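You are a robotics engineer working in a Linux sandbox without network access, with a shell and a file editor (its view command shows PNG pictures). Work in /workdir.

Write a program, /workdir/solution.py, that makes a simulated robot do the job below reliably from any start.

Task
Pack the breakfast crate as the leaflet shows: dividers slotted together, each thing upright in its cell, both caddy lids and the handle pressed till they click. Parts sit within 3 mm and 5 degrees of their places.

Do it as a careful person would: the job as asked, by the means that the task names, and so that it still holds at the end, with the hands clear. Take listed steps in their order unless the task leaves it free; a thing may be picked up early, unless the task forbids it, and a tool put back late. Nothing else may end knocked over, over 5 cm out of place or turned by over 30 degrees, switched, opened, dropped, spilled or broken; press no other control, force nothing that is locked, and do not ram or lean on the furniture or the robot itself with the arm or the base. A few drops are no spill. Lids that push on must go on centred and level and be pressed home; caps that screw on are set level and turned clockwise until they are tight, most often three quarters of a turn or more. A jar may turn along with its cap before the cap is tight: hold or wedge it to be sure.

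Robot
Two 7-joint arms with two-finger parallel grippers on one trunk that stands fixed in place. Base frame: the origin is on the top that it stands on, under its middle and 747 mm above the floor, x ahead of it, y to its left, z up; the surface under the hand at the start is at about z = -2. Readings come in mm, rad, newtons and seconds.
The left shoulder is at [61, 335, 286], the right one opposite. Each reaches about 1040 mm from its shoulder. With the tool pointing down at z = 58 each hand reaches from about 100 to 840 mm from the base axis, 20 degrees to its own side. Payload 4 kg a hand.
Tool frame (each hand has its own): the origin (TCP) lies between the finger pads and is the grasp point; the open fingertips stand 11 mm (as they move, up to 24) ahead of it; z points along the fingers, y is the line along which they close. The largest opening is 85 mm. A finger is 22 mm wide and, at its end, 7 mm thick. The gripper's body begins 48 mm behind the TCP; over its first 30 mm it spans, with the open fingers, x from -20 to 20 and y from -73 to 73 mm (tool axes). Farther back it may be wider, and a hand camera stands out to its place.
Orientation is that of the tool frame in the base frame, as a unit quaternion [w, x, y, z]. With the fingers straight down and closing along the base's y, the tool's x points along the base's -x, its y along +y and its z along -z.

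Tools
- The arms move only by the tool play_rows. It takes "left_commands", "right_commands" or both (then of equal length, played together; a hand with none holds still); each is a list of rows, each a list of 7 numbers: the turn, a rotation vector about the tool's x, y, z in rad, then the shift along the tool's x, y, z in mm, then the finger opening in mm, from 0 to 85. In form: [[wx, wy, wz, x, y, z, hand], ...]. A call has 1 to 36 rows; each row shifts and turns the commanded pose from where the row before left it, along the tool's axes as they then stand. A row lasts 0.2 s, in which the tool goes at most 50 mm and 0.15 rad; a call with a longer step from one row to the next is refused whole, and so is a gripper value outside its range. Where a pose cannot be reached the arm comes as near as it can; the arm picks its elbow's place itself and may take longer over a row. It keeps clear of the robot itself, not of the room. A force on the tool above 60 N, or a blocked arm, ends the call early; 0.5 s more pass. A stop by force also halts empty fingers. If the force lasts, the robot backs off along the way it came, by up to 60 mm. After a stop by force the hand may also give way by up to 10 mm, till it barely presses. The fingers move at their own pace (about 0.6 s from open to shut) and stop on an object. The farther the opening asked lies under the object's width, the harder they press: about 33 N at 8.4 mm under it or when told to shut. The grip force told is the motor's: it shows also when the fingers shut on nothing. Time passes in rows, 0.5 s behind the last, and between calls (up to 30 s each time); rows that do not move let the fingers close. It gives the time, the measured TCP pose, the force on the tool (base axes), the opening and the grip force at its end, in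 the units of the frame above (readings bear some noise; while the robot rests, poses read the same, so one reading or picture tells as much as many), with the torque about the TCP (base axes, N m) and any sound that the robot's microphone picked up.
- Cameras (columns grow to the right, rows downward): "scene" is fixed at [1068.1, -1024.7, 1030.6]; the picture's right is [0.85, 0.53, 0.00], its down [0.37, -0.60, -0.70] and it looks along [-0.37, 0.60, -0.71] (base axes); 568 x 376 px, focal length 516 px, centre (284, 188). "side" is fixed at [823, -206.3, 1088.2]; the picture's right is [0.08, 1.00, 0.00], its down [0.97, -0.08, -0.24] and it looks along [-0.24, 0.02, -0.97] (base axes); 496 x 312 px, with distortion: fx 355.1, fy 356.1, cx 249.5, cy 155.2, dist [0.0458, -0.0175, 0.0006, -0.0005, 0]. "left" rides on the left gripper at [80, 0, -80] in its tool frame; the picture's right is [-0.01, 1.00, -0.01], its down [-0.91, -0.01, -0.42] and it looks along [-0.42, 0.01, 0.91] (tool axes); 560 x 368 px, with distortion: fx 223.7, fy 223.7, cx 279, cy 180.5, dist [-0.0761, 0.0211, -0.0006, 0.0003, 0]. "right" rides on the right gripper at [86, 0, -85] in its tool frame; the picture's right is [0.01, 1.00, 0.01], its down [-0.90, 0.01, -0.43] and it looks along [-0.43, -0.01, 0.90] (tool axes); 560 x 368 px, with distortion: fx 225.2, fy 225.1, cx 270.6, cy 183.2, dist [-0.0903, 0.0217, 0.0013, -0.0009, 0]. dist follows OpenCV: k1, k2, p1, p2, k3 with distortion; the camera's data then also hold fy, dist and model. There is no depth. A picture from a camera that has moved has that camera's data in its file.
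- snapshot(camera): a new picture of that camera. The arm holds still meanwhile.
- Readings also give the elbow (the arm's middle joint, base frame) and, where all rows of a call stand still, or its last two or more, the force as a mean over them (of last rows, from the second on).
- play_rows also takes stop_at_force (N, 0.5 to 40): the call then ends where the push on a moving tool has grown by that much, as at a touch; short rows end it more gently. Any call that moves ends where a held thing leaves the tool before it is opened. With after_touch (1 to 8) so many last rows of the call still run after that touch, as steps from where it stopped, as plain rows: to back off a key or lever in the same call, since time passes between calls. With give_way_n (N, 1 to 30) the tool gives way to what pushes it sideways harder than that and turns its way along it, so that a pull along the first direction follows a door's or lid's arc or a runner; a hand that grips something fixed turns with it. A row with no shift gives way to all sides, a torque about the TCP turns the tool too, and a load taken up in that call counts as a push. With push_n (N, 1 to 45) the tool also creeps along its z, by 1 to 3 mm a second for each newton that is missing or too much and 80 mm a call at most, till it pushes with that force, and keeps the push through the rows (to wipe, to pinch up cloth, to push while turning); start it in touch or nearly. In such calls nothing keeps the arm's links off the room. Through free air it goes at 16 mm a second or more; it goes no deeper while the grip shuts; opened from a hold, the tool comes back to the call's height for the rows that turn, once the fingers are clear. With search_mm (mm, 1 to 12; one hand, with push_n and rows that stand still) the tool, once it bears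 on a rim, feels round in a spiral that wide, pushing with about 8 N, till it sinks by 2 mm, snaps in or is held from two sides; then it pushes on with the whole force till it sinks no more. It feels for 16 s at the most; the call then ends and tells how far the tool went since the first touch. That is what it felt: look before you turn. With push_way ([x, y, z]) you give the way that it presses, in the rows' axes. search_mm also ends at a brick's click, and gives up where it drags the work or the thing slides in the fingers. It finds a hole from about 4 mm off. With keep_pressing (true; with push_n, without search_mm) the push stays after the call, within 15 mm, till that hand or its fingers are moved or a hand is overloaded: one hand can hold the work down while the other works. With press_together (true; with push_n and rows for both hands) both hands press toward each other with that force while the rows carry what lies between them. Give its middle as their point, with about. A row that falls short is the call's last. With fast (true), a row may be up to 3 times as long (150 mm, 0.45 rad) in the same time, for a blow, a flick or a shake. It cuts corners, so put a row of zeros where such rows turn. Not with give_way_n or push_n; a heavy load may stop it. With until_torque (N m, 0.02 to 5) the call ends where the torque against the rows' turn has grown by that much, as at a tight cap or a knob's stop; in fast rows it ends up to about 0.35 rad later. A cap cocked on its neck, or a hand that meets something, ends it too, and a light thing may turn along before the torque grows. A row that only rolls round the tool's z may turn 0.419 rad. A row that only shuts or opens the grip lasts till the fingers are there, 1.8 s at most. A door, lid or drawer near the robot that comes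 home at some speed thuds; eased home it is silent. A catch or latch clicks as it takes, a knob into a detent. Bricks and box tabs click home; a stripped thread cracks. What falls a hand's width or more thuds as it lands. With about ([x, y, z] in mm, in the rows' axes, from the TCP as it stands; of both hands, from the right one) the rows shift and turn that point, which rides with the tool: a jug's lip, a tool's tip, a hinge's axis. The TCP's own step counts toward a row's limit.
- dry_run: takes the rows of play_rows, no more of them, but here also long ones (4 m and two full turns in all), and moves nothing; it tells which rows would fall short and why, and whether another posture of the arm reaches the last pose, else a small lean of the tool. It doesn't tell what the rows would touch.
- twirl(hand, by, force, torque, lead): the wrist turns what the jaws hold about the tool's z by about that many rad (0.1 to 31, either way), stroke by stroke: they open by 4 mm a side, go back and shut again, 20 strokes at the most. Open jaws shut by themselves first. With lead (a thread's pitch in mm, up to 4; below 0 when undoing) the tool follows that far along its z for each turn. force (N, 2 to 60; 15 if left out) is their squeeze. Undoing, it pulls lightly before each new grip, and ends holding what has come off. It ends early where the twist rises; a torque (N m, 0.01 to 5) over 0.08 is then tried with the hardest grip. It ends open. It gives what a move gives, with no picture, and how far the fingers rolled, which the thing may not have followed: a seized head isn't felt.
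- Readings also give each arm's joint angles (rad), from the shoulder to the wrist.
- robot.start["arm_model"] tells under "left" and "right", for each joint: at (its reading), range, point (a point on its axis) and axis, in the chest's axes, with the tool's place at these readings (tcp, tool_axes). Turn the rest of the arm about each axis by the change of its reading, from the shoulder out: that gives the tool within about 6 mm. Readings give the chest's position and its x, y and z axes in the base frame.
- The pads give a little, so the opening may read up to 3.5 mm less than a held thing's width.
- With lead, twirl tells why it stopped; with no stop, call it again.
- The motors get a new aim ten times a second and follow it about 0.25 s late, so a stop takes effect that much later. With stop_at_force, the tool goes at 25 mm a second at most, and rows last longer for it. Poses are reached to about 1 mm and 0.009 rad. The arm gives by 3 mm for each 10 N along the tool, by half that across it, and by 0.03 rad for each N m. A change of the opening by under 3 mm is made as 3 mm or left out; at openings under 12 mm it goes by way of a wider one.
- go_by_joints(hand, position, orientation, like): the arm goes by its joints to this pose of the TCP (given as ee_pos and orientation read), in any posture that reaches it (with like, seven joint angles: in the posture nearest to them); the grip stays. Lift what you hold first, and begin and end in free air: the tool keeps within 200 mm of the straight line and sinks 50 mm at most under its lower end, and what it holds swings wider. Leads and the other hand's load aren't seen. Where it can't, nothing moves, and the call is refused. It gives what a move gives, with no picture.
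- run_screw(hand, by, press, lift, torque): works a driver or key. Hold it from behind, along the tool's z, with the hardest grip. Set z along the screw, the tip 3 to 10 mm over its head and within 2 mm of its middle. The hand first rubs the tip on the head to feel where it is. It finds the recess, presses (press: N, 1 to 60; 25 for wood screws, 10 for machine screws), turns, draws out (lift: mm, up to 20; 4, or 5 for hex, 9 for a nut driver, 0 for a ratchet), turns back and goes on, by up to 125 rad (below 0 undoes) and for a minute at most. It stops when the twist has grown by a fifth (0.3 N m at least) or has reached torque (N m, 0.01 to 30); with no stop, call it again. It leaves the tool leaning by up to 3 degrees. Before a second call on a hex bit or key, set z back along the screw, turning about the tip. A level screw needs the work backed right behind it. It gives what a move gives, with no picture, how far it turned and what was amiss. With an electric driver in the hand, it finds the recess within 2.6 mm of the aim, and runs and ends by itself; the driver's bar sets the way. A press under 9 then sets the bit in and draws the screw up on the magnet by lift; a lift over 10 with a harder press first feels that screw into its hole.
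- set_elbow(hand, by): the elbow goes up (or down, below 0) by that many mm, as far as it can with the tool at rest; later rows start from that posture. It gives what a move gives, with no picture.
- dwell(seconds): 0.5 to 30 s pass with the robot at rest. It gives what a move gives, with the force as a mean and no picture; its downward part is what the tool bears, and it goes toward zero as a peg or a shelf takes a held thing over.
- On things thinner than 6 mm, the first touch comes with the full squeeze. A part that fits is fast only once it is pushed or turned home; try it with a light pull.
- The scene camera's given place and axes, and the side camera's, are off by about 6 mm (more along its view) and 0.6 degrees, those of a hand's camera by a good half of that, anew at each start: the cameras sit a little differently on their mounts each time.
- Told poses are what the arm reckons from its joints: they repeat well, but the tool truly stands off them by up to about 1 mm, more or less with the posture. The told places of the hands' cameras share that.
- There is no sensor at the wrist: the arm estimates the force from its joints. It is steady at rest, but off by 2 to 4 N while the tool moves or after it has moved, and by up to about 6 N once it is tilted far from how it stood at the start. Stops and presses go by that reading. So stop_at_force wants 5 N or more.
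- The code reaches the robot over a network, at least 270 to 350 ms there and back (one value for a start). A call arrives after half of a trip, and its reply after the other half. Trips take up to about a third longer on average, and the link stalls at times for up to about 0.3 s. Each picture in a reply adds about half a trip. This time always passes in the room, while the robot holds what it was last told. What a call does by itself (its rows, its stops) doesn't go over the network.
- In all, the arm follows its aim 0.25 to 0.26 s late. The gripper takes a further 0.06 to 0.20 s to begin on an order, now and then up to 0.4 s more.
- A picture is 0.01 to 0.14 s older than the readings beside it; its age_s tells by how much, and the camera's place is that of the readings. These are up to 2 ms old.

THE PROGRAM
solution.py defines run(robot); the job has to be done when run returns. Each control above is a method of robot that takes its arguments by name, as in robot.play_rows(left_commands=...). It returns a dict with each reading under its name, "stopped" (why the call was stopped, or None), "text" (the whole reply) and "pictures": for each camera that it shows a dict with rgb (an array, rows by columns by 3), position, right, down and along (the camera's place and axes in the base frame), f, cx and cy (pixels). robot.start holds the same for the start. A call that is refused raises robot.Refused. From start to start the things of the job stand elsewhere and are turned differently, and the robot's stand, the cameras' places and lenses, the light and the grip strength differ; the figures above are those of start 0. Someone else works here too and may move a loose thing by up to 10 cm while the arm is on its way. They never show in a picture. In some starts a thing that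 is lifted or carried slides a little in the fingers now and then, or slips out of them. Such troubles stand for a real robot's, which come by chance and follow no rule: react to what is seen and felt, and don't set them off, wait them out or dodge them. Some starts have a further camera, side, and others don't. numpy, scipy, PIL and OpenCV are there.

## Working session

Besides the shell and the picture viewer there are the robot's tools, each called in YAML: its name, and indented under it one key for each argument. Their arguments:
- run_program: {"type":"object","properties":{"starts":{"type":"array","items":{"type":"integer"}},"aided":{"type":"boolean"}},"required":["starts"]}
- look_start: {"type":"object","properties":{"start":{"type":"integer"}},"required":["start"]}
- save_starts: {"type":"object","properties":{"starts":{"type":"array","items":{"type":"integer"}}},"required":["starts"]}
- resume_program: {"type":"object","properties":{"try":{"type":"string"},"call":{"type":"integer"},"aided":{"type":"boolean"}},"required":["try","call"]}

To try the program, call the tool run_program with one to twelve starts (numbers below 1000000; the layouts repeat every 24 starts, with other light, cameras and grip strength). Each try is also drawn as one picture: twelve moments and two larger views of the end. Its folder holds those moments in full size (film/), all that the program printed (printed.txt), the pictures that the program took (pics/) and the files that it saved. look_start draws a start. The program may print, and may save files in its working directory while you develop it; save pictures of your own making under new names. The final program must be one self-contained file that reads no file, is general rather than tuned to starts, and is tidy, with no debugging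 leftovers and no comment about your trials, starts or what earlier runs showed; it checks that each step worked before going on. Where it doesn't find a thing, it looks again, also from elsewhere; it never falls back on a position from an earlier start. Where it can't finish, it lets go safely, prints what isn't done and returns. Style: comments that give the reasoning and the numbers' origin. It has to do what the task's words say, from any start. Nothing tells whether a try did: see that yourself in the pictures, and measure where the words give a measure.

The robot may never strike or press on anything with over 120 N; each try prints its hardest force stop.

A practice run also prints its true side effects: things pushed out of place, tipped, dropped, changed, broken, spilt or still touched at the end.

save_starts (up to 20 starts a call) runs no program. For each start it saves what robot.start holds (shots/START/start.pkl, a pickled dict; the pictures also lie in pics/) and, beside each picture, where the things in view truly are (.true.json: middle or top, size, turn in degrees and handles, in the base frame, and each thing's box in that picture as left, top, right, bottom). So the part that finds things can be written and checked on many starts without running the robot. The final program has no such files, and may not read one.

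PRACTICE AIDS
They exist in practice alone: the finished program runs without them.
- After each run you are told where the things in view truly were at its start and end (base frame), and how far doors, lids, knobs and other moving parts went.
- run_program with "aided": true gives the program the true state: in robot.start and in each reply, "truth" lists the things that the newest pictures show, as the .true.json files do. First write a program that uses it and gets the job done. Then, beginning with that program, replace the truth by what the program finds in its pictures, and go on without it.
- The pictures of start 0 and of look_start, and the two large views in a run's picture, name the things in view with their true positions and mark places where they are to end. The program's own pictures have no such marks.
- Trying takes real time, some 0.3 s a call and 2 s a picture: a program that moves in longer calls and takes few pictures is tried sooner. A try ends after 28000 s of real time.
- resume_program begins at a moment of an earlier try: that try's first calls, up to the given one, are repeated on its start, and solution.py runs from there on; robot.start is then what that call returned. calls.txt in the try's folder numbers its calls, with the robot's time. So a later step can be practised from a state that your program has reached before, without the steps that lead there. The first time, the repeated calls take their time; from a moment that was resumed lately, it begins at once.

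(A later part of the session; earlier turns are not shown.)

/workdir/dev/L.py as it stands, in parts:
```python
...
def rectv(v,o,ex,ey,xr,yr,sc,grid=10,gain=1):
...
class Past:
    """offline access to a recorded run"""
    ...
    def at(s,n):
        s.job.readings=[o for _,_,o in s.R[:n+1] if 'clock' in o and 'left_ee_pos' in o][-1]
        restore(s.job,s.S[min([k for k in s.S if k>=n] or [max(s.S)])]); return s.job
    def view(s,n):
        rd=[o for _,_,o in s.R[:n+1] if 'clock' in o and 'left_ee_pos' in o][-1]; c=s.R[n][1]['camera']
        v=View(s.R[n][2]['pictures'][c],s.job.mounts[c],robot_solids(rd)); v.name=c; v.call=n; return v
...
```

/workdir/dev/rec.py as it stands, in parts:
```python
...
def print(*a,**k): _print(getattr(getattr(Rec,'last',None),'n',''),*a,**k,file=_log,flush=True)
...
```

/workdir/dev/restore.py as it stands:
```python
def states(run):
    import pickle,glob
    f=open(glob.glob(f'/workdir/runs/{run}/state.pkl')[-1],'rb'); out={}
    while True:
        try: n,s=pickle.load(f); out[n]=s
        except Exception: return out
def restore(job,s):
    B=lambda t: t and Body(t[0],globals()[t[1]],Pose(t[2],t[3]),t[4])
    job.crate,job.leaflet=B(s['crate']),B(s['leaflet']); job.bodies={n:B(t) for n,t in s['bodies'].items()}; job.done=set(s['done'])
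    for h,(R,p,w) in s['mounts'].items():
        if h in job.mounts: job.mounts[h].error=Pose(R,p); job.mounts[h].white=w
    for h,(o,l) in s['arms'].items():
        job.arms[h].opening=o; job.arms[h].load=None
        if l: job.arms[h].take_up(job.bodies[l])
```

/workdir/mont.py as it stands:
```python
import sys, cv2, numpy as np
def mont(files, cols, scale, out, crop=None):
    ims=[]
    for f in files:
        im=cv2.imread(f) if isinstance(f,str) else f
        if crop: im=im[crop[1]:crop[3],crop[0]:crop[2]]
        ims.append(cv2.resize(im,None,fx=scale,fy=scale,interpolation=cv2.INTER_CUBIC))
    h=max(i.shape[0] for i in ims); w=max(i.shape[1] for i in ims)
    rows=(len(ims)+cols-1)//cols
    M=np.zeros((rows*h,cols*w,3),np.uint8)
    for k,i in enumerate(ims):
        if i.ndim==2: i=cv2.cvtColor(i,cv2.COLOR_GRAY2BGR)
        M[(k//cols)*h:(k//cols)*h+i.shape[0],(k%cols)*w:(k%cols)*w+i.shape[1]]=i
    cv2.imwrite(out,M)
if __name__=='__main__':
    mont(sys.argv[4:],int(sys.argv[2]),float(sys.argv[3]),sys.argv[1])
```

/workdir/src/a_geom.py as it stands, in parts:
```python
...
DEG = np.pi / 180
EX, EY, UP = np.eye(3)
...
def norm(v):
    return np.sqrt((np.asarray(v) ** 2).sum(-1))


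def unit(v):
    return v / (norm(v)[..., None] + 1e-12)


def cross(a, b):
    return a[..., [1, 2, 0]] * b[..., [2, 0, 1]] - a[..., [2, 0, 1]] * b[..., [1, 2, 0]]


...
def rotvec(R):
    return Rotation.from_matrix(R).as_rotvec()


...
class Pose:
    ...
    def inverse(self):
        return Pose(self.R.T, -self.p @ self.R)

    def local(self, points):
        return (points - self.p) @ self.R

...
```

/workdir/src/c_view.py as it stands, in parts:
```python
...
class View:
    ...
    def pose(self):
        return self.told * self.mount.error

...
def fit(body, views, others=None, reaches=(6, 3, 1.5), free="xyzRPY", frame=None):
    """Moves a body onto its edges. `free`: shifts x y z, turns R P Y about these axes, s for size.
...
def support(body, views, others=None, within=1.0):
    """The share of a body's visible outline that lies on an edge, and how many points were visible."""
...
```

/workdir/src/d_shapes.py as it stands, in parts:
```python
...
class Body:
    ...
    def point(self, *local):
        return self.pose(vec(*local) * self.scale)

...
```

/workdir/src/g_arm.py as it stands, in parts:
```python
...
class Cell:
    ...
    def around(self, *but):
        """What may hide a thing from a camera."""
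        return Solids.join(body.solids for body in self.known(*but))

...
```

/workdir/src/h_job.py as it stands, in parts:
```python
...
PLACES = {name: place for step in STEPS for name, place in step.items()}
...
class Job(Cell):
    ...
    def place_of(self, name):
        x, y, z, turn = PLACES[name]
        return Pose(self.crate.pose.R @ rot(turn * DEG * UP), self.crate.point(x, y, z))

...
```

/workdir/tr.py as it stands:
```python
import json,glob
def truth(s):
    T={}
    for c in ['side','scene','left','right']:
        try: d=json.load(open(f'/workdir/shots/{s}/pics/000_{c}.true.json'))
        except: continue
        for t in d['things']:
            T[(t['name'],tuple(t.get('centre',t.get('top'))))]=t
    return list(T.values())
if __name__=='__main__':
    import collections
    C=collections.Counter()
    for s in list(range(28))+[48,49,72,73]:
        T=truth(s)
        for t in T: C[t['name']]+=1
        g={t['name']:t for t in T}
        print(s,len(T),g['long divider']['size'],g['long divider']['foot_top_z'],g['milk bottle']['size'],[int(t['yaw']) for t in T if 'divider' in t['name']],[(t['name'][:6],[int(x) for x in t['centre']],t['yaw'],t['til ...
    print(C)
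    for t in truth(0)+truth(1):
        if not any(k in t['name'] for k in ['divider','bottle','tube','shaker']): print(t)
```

View /workdir/v/a.png

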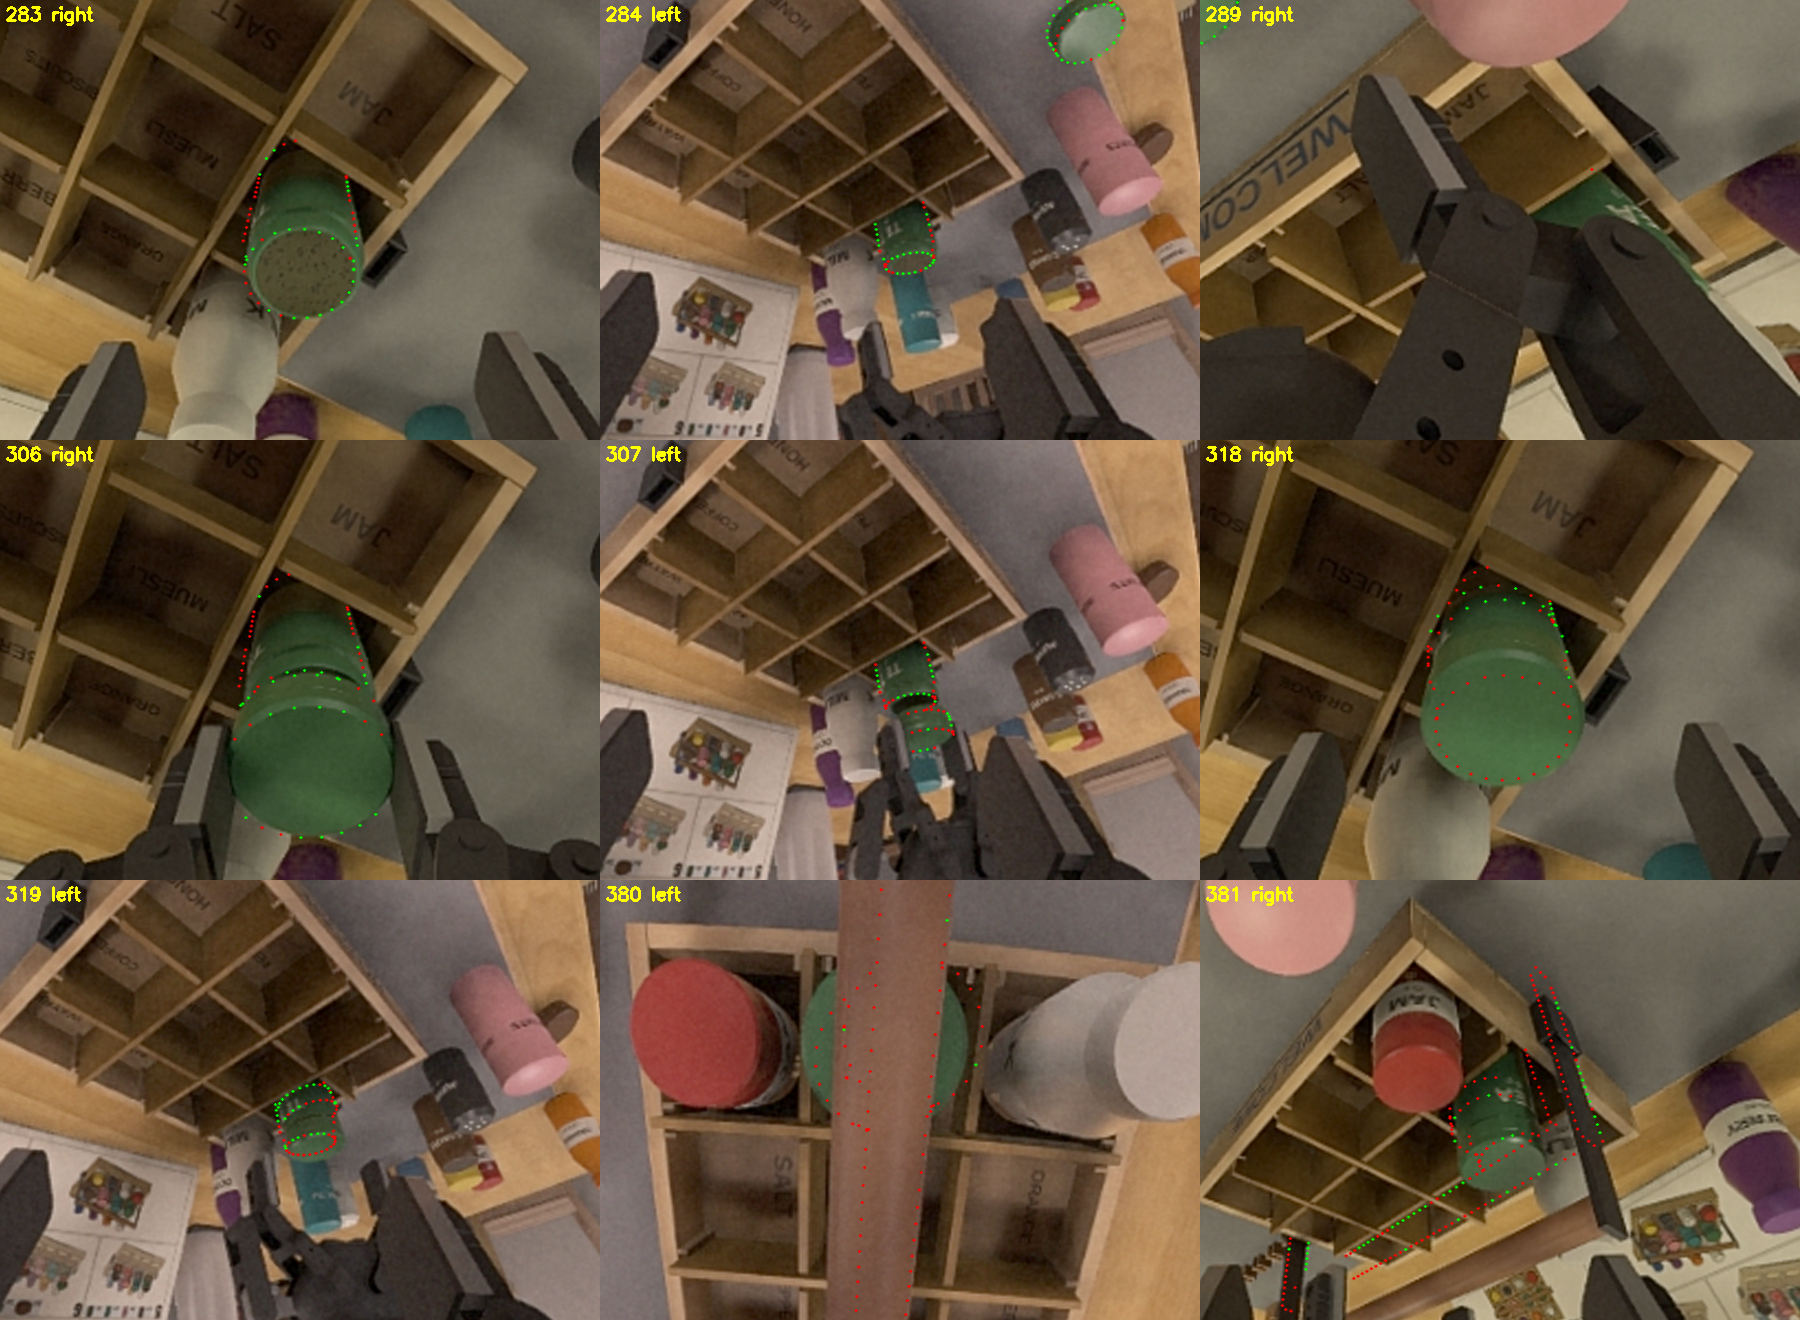

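```bash
cd /workdir && grep anchor runs/009_start2/log.txt | sed 's/  */ /g' | awk 'NR%6==5||NR%6==0' | tr '\n' ';'; cd dev; cat > t18.py <<'EOF'
from L import *
P=Past('009_start2'); j=P.at(381); F=j.crate.pose; s=j.crate.scale
for n in PLACES:
    if 'divider' in n or n in('tea','tea lid','handle'): j.bodies[n].pose=j.place_of(n)
def anch(v):
    seen=fit(j.crate.at(j.crate.pose),[v],j.around(j.crate),(6,4,2.5,1.5,1),"xyzY"); v.told=j.crate.pose*seen.pose.inverse()*v.told; return v
ims=[]
V=[anch(P.view(n)) for n in (318,319,333,334,345,346,364,365)]
h=j.bodies.pop('handle'); jam=j.bodies.pop('jam')
b=j.bodies['tea lid']; o=j.around(b,j.bodies['tea']); fit(b,V,o,(4,3,2,1,1),'xyz'); print(F.local(b.pose.p)/s,support(b,V,o))
for v in V[:2]+V[5:6]:
    r=unit(cross(b.middle-v.pose.p,UP)); ims.append(rectv(v,b.pose.p,r*s,-UP*s,(-30,30),(-40,30),7,5,1.6))
j.bodies['handle']=h; V=[anch(P.view(n)) for n in (380,381)]; fit(h,V,j.around(h),(4,3,2,1,1)); print(F.local(h.pose.p)/s,rotvec(F.R.T@h.pose.R)/DEG,support(h,V,j.around(h)))
j=P.at(369); h=j.bodies['handle']; v=anch(P.view(369)); x=min((-1,1),key=lambda k:norm(h.point(k*131,0,0)-v.pose.p))
ims.append(rectv(v,h.point(x*133,0,0),h.pose.y*s,-UP*s,(-30,30),(-40,30),7,5,2))
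j=P.at(106); h=j.bodies['long divider 1']; v=anch(P.view(106)); k=np.sign(h.pose.local(v.pose.p)[1])
a=rectv(v,h.point(0,2*k,0),h.pose.x*s,-UP*s,(-140,140),(-50,10),6,10,1.6)
j=P.at(161); h=j.bodies['short divider 1']; v=anch(P.view(161)); k=np.sign(h.pose.local(v.pose.p)[1])
b=rectv(v,h.point(0,2*k,0),h.pose.x*s,-UP*s,(-140,140),(-50,10),6,10,1.6)
cv2.imwrite('../v/a.png',np.vstack([np.hstack(ims),a,b]))
print(P.R[314][2].keys(), P.R[314][2].get('heard'))
EOF
python t18.py
```

```text
115 anchor left [ 0.46 -0.25 -0.28] [ 0.94 260. ];116 anchor right [-0.89 0.6 -0.45] [ 0.92 360. ];142 anchor left [ 0.8 -0.46 -0.07] [ 0.97 227. ];143 anchor right [-0.65 0.45 -0.31] [ 0.92 343. ];170 anchor left [ 0.78 -0.88 -0.26] [ 0.97 236. ];171 anchor right [-0.1 0.09 -0.04] [ 0.89 338. ];199 anchor left [ 0.84 -0.8 -0.05] [ 0.97 230. ];200 anchor right [-0.23 0.07 -0.24] [ 0.92 350. ];228 anchor left [ 1.32 -0.93 -0.14] [ 0.94 234. ];229 anchor right [ 0.04 -0. -0.31] [ 0.9 354. ];259 anchor right [ 0.31 -1.85 -0.82] [ 0.8 147. ];260 anchor left [ 1.56 -1.18 0.2 ] [ 0.86 352. ];283 anchor right [ 0.24 -1.42 -0.83] [ 0.88 176. ];284 anchor left [ 1.6 -1.2 0.17] [ 0.86 336. ];318 anchor right [ 1. -0.96 -0.85] [ 0.85 140. ];319 anchor left [ 1.97 -0.41 0.31] [ 0.86 333. ];345 anchor right [ 0.86 -0.87 -1.09] [ 0.89 257. ];346 anchor left [ 1.95 -0.39 0.25] [ 0.88 316. ];380 anchor left [-1.08 -0.02 -0.19] [ 0.54 187. ];381 anchor right [ 1.71 0.69 -0.35] [ 0.86 330. ];[  2.59 -86.17  74.7 ] (np.float64(0.6429210554539981), 296)
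[ 0.82 -0.88 12.76] [-0.28  0.08 90.04] (np.float64(0.7266353234203745), 198)
dict_keys(['stopped', 'text', 'clock', 'left_ee_pos', 'left_orientation', 'left_ft_force', 'left_mean force', 'left_wrist_torque', 'left_gripper_width', 'left_grip_force', 'left_joint angles', 'left_elbow', 'right_ee_pos', 'right_orientation', 'right_ft_force', 'right_mean force', 'right_wrist_torque', 'right_gripper_width', 'right_grip_force', 'right_joint angles', 'right_elbow', "right joints allow a turn about the tool's z of", 'chest position', 'chest axes', 'heard', 'pictures']) snap
```

View /workdir/v/a.png

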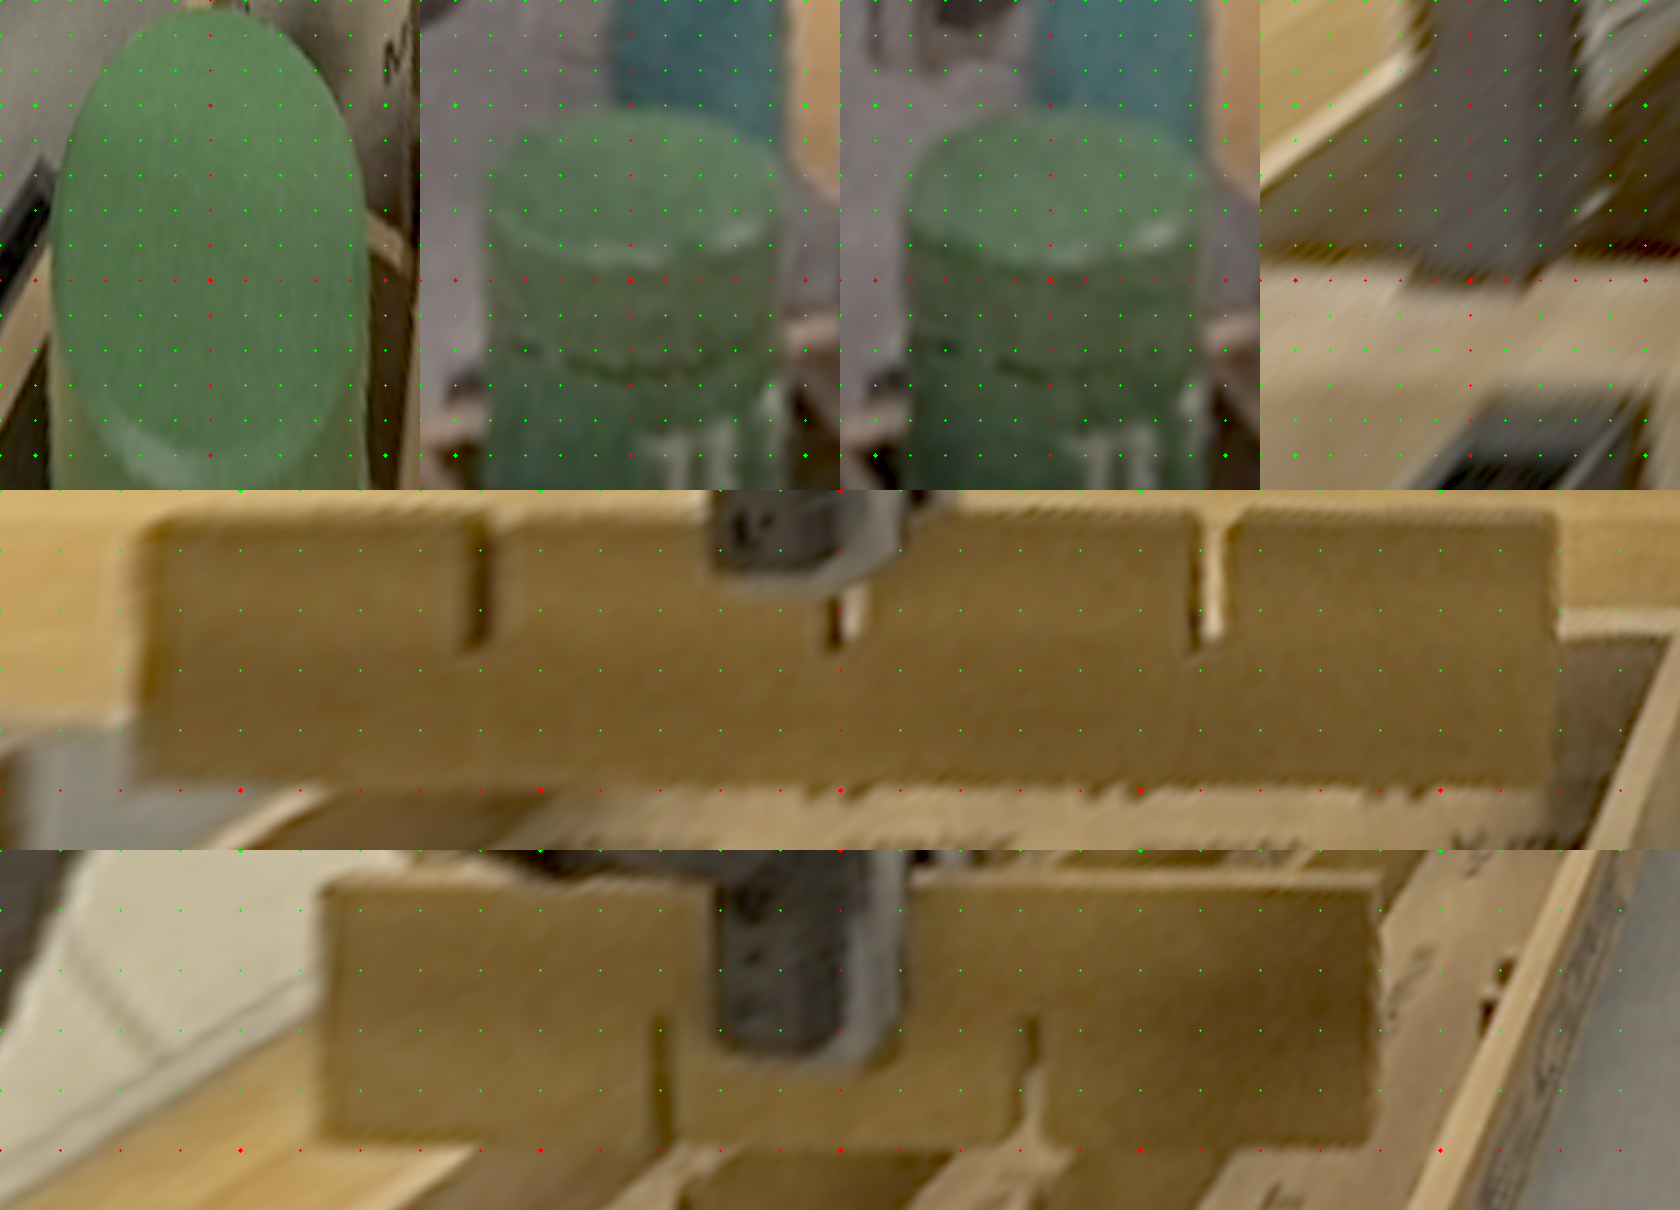

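```bash
cd /workdir && ls -la . src dev runs && wc -l src/*.py && cat mk.sh && cat src/a_geom.py src/b_hand.py
```

```text
.:
total 128
drwxr-xr-x  9 agent agent  4096 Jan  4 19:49 .
drwxr-xr-x 22 root  root   4096 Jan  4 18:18 ..
drwxr-xr-x  2 agent agent  4096 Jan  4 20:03 dev
-rwxr-xr-x  1 agent agent   329 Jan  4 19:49 mk.sh
-rw-r--r--  1 agent agent   736 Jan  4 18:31 mont.py
drwxr-xr-x  2 agent agent  4096 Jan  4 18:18 pics
drwxr-xr-x 15 agent agent  4096 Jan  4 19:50 runs
drwxr-xr-x 34 agent agent  4096 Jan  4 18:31 shots
-rw-r--r--  1 agent agent 81788 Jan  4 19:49 solution.py
drwxr-xr-x  2 agent agent  4096 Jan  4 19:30 src
drwxr-xr-x  3 agent agent  4096 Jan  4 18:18 start0
-rw-r--r--  1 agent agent   916 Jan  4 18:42 tr.py
drwxr-xr-x  2 agent agent  4096 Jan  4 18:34 v

dev:
total 120
drwxr-xr-x 2 agent agent 4096 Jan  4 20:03 .
drwxr-xr-x 9 agent agent 4096 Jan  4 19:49 ..
-rw-r--r-- 1 agent agent 4479 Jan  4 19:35 L.py
-rw-r--r-- 1 agent agent 1131 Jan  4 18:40 cam0.py
-rw-r--r-- 1 agent agent 1605 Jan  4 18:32 lib0.py
-rw-r--r-- 1 agent agent 2754 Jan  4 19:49 rec.py
-rw-r--r-- 1 agent agent  694 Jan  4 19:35 restore.py
-rw-r--r-- 1 agent agent  955 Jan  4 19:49 run1.py
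-rw-r--r-- 1 agent agent  950 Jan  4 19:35 see.py
-rw-r--r-- 1 agent agent  273 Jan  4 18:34 show.py
-rw-r--r-- 1 agent agent 1938 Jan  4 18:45 survey_run.py
-rw-r--r-- 1 agent agent 1322 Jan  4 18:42 t1.py
-rw-r--r-- 1 agent agent  769 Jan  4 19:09 t10.py
-rw-r--r-- 1 agent agent 1009 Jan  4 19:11 t11.py
-rw-r--r-- 1 agent agent 1066 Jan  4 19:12 t12.py
-rw-r--r-- 1 agent agent 1415 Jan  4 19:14 t13.py
-rw-r--r-- 1 agent agent  623 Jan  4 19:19 t14.py
-rw-r--r-- 1 agent agent  917 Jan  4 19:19 t15.py
-rw-r--r-- 1 agent agent  508 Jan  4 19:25 t16.py
-rw-r--r-- 1 agent agent  471 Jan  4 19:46 t17.py
-rw-r--r-- 1 agent agent 1553 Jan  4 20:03 t18.py
-rw-r--r-- 1 agent agent  567 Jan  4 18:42 t2.py
-rw-r--r-- 1 agent agent  847 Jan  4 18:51 t3.py
-rw-r--r-- 1 agent agent 1286 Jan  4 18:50 t4.py
-rw-r--r-- 1 agent agent 1270 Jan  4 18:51 t5.py
-rw-r--r-- 1 agent agent 1865 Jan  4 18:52 t6.py
-rw-r--r-- 1 agent agent  195 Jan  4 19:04 t7.py
-rw-r--r-- 1 agent agent  831 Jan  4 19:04 t8.py
-rw-r--r-- 1 agent agent 1081 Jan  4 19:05 t9.py

runs:
total 60
drwxr-xr-x 15 agent agent 4096 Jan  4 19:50 .
drwxr-xr-x  9 agent agent 4096 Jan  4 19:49 ..
drwxr-xr-x  4 agent agent 4096 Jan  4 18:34 003_start0
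drwxr-xr-x  4 agent agent 4096 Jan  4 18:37 004_start0
drwxr-xr-x  4 agent agent 4096 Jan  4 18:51 005_start0
drwxr-xr-x  4 agent agent 4096 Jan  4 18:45 005_start12
drwxr-xr-x  4 agent agent 4096 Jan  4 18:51 006_start10
drwxr-xr-x  4 agent agent 4096 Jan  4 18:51 006_start12
drwxr-xr-x  4 agent agent 4096 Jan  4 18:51 006_start13
drwxr-xr-x  4 agent agent 4096 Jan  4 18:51 006_start15
drwxr-xr-x  4 agent agent 4096 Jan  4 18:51 006_start19
drwxr-xr-x  4 agent agent 4096 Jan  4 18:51 006_start7
drwxr-xr-x  4 agent agent 4096 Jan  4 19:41 007_start2
drwxr-xr-x  4 agent agent 4096 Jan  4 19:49 008_start2
drwxr-xr-x  4 agent agent 4096 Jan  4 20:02 009_start2

src:
total 100
drwxr-xr-x 2 agent agent  4096 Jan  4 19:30 .
drwxr-xr-x 9 agent agent  4096 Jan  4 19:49 ..
-rw-r--r-- 1 agent agent  6378 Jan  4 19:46 a_geom.py
-rw-r--r-- 1 agent agent  3390 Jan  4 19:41 b_hand.py
-rw-r--r-- 1 agent agent 13282 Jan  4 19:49 c_view.py
-rw-r--r-- 1 agent agent  9654 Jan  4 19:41 d_shapes.py
-rw-r--r-- 1 agent agent  3355 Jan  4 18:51 e_find.py
-rw-r--r-- 1 agent agent 16363 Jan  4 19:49 f_round.py
-rw-r--r-- 1 agent agent 12505 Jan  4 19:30 g_arm.py
-rw-r--r-- 1 agent agent 12424 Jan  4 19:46 h_job.py
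  192 src/a_geom.py
   65 src/b_hand.py
  254 src/c_view.py
  197 src/d_shapes.py
   71 src/e_find.py
  306 src/f_round.py
  275 src/g_arm.py
  214 src/h_job.py
 1574 total
#!/bin/bash
# mk.sh runner [run call mode]
cd /workdir
{ cat src/*.py; if [ -n "$2" ]; then echo "RESUME=('$2',$3,'${4:-state}')"; else echo "RESUME=None"; fi; cat dev/restore.py dev/rec.py dev/$1.py; } > solution.py
cd /tmp && python -c "import sys; sys.path.insert(0,'/workdir'); sys.dont_write_bytecode=True; import solution"
import copy
import functools
import itertools

import cv2
import numpy as np
from scipy import ndimage
from scipy.spatial.transform import Rotation

# ----------------------------------------------------------------------------------------------
# Geometry. Lengths are in mm, angles in rad, everything in the robot's base frame unless said.
# ----------------------------------------------------------------------------------------------

DEG = np.pi / 180
EX, EY, UP = np.eye(3)


def vec(*values):
    return np.array(values, float)


def norm(v):
    return np.sqrt((np.asarray(v) ** 2).sum(-1))


def unit(v):
    return v / (norm(v)[..., None] + 1e-12)


def cross(a, b):
    return a[..., [1, 2, 0]] * b[..., [2, 0, 1]] - a[..., [2, 0, 1]] * b[..., [1, 2, 0]]


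def rot(rotvec):
    return cv2.Rodrigues(np.asarray(rotvec, float))[0]


def rotvec(R):
    return Rotation.from_matrix(R).as_rotvec()


def wrap(angle):
    return (angle + np.pi) % (2 * np.pi) - np.pi


def heading(v):
    return np.arctan2(v[1], v[0])


def level(angle):
    return vec(np.cos(angle), np.sin(angle), 0)


def angle_between(a, b):
    return np.arctan2(norm(cross(a, b)), a @ b)


def turn_onto(a, b):
    """The smallest rotation that takes the direction a onto b."""
    axis = cross(a, b)
    if norm(axis) < 1e-9:
        axis = cross(a, EX if abs(a[0]) < 0.9 else EY)
    return rot(unit(axis) * angle_between(a, b))


class Pose:
    """A rigid placement: axes R (as columns) and origin p."""

    def __init__(self, R=np.eye(3), p=(0, 0, 0)):
        self.R, self.p = R, np.array(p, float)

    def __call__(self, points):
        return np.asarray(points, float) @ self.R.T + self.p

    def __mul__(self, other):
        return Pose(self.R @ other.R, self(other.p))

    def inverse(self):
        return Pose(self.R.T, -self.p @ self.R)

    def local(self, points):
        return (points - self.p) @ self.R

    def shifted(self, by):
        return Pose(self.R, self.p + by)

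    def turned(self, R, about):
        return Pose(R @ self.R, about + R @ (self.p - about))

    def toward(self, other, share):
        return Pose(self.R @ rot(share * rotvec(self.R.T @ other.R)), self.p + share * (other.p - self.p))

    def gap(self, other):
        """Distance and angle to another pose."""
        return norm(other.p - self.p), np.arccos(np.clip((np.sum(self.R * other.R) - 1) / 2, -1, 1))

    @property
    def x(self):
        return self.R[:, 0]

    @property
    def y(self):
        return self.R[:, 1]

    @property
    def z(self):
        return self.R[:, 2]


def backed(pose, distance):
    return pose.shifted(-distance * pose.z)


class Solids:
    """A set of boxes and cylinders; it tells distances and what is hidden behind it."""

    def __init__(self, centre, axes, half, is_round):
        self.centre, self.axes, self.half, self.is_round = centre, axes, half, is_round

    @staticmethod
    def box(x, y, z):
        spans = np.array([x, y, z], float)
        return Solids(spans.mean(1)[None], np.eye(3)[None], np.ptp(spans, axis=1)[None] / 2, np.array([False]))

    @staticmethod
    def rod(a, b, radius):
        a, b = np.asarray(a, float), np.asarray(b, float)
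        return Solids((a + b)[None] / 2, turn_onto(UP, unit(b - a))[None],
                      vec(radius, radius, norm(b - a) / 2)[None], np.array([True]))

    @staticmethod
    def join(sets):
        sets = list(sets) or [Solids.box((0, 1), (0, 1), (-9000, -8999))]
        return Solids(*(np.concatenate([getattr(s, key) for s in sets])
                        for key in ("centre", "axes", "half", "is_round")))

    def placed(self, pose, scale=1.0):
        return Solids(pose(self.centre * scale), pose.R @ self.axes, self.half * scale, self.is_round)

    def only(self, keep):
        return Solids(self.centre[keep], self.axes[keep], self.half[keep], self.is_round[keep])

    def surface(self, pitch):
        """Points all over the solids' surfaces."""
        clouds = []
        for centre, axes, half, is_round in zip(self.centre, self.axes, self.half, self.is_round):
            cube = np.array(list(itertools.product(*(np.linspace(-1, 1, 2 + int(2 * h / pitch)) for h in half))))
            cube = cube[np.abs(cube).max(1) == 1]
            if is_round:
                cube[:, :2] = unit(cube[:, :2]) * np.abs(cube[:, :2]).max(1, keepdims=True)
            clouds.append(centre + (cube * half) @ axes.T)
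        return np.concatenate(clouds)

    def _local(self, points):
        """The points in each solid's axes: three arrays, solids by points."""
        rows = self.axes.transpose(2, 0, 1)
        return (rows @ points.T - (rows * self.centre).sum(-1)[..., None]).astype(np.float32)

    def distances(self, points):
        """Signed distances, solids by points."""
        x, y, z = np.abs(self._local(points))
        half = self.half.astype(np.float32)
        r = self.is_round
        x[r], y[r] = np.hypot(x[r], y[r]), -1e4
        x, y, z = x - half[:, :1], y - half[:, 1:2], z - half[:, 2:]
        outside = np.sqrt(np.maximum(x, 0) ** 2 + np.maximum(y, 0) ** 2 + np.maximum(z, 0) ** 2)
        return outside + np.minimum(np.maximum(np.maximum(x, y), z), 0)

    def distance(self, points):
        return self.distances(np.atleast_2d(points)).min(0, initial=1e4)

    def near(self, points, reach):
        return self.only(self.distances(np.atleast_2d(points)).min(1) < reach)

    def hides(self, points, eye, grow=0.0):
        """For each point: does its line of sight from the eye cross a solid (grown by so much)?"""
        if not len(points) or not len(self.half):
            return np.zeros(len(points), bool)
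        start = self._local(points)
        way = self._local(eye[None]) - start
        way[np.abs(way) < 1e-6] = 1e-6
        half = np.maximum(self.half + grow, 0.01).T[..., None].astype(np.float32)
        middle, spread = -start / way, half / np.abs(way)
        r = self.is_round
        run = way[0, r] ** 2 + way[1, r] ** 2
        nearest = -(start[0, r] * way[0, r] + start[1, r] * way[1, r]) / run
        inside = half[0, r] ** 2 - (start[0, r] * way[1, r] - start[1, r] * way[0, r]) ** 2 / run
        middle[:2, r] = nearest
        spread[:2, r] = np.sign(inside) * np.sqrt(np.abs(inside) / run)
        return (np.maximum((middle - spread).max(0), 0) < np.minimum((middle + spread).min(0), 1)).any(0)


# ----------------------------------------------------------------------------------------------
# The hand's shape, in the tool frame. Finger and palm are from the robot's description; linkage,
# camera and wrist were measured in pictures that one hand took of the other.
# ----------------------------------------------------------------------------------------------

def tip_reach(opening):
    """How far the fingertips stand ahead of the TCP: they swing on 57.5 mm links, 11 (open) to 24 mm."""
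    return np.sqrt(57.5 ** 2 - (opening / 2 - 5.5) ** 2) - 33


def hand_solids(opening):
    w, tip = opening / 2, tip_reach(opening)
    parts = [Solids.box((-20, 20), (-22, 22), (-75, -48)),
             Solids.box((-22, 22), (-44, 44), (-102, -68)),
             Solids.rod((0, 0, -100), (0, 0, -200), 39),
             Solids.box((37, 72), (-5, 5), (-127, -100)),
             Solids.box((66, 107), (-15, 15), (-119, -80)),
             Solids.box((30, 84), (-47, 47), (-174, -136))]
    for side in (-1, 1):
        parts += [Solids.box((-11, 11), (side * w, side * (w + 7.5)), (tip - 38, tip)),
                  Solids.box((-8, 8), (side * w, side * (w + 12.5)), (tip - 40, tip - 6)),
                  Solids.box((-14, 14), (side * (w + 2), side * (w + 17)), (tip - 52, tip - 37)),
                  Solids.box((-14, 14), (side * (w + 2), side * (w + 31)), (tip - 58, tip - 43))]
        for width, (y0, z0), (y1, z1) in ((19.5, (13, -77), (w + 7.5, tip - 45)),
                                          (14, (57 + w / 8, -62 - w * 0.6), (w + 25.5, tip - 51))):
            a, b = vec(0, side * y0, z0), vec(0, side * y1, z1)
            link = Solids.box((-width, width), (-6, 6), (-5, norm(b - a) + 4))
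            parts.append(link.placed(Pose(turn_onto(UP, unit(b - a)), a)))
    return Solids.join(parts)


# The arm as shoulder, elbow and wrist; lengths and joint ranges are those of the robot's arm model.
SHOULDER = {"left": vec(61, 335, 286), "right": vec(61, -335, 286)}
UPPER_ARM, FOREARM, WRIST_TO_TCP = 421, 314, 310
HANDS = tuple(SHOULDER)


@functools.cache
def hand_cloud(opening):
    """Points on the hand, and how far each is to stay off things: the farther from the tips, the more."""
    solids = hand_solids(opening)
    fingers = solids.centre[:, 2] > tip_reach(opening) - 30
    points = np.vstack([solids.only(fingers).surface(3.5), solids.only(~fingers).surface(12)])
    wrist = [(0, 0, -z) for z in np.linspace(220, WRIST_TO_TCP, 4)]
    return np.vstack([points, wrist]), np.r_[np.clip((-points[:, 2] - 10) / 15, 0, 6), 50, 55, 70, 80]


def tool_pose(readings, hand):
    w, x, y, z = readings[hand + "_orientation"]
    return Pose(Rotation.from_quat([x, y, z, w]).as_matrix(), readings[hand + "_ee_pos"])


def arm_solids(readings, hand):
    tool, elbow = tool_pose(readings, hand), vec(*readings[hand + "_elbow"])
    shoulder, wrist = SHOULDER[hand], tool((0, 0, -WRIST_TO_TCP))
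    return Solids.join([hand_solids(np.clip(readings[hand + "_gripper_width"], 0, 85)).placed(tool),
                        Solids.rod(tool((0, 0, -200)), tool((0, 0, -WRIST_TO_TCP - 45)), 55),
                        Solids.rod(wrist, elbow, 55), Solids.rod(elbow, shoulder, 60),
                        Solids.rod(shoulder * (1, 1, 0), shoulder + 50 * UP, 55)])


def robot_solids(readings):
    return Solids.join(arm_solids(readings, hand) for hand in HANDS)
```

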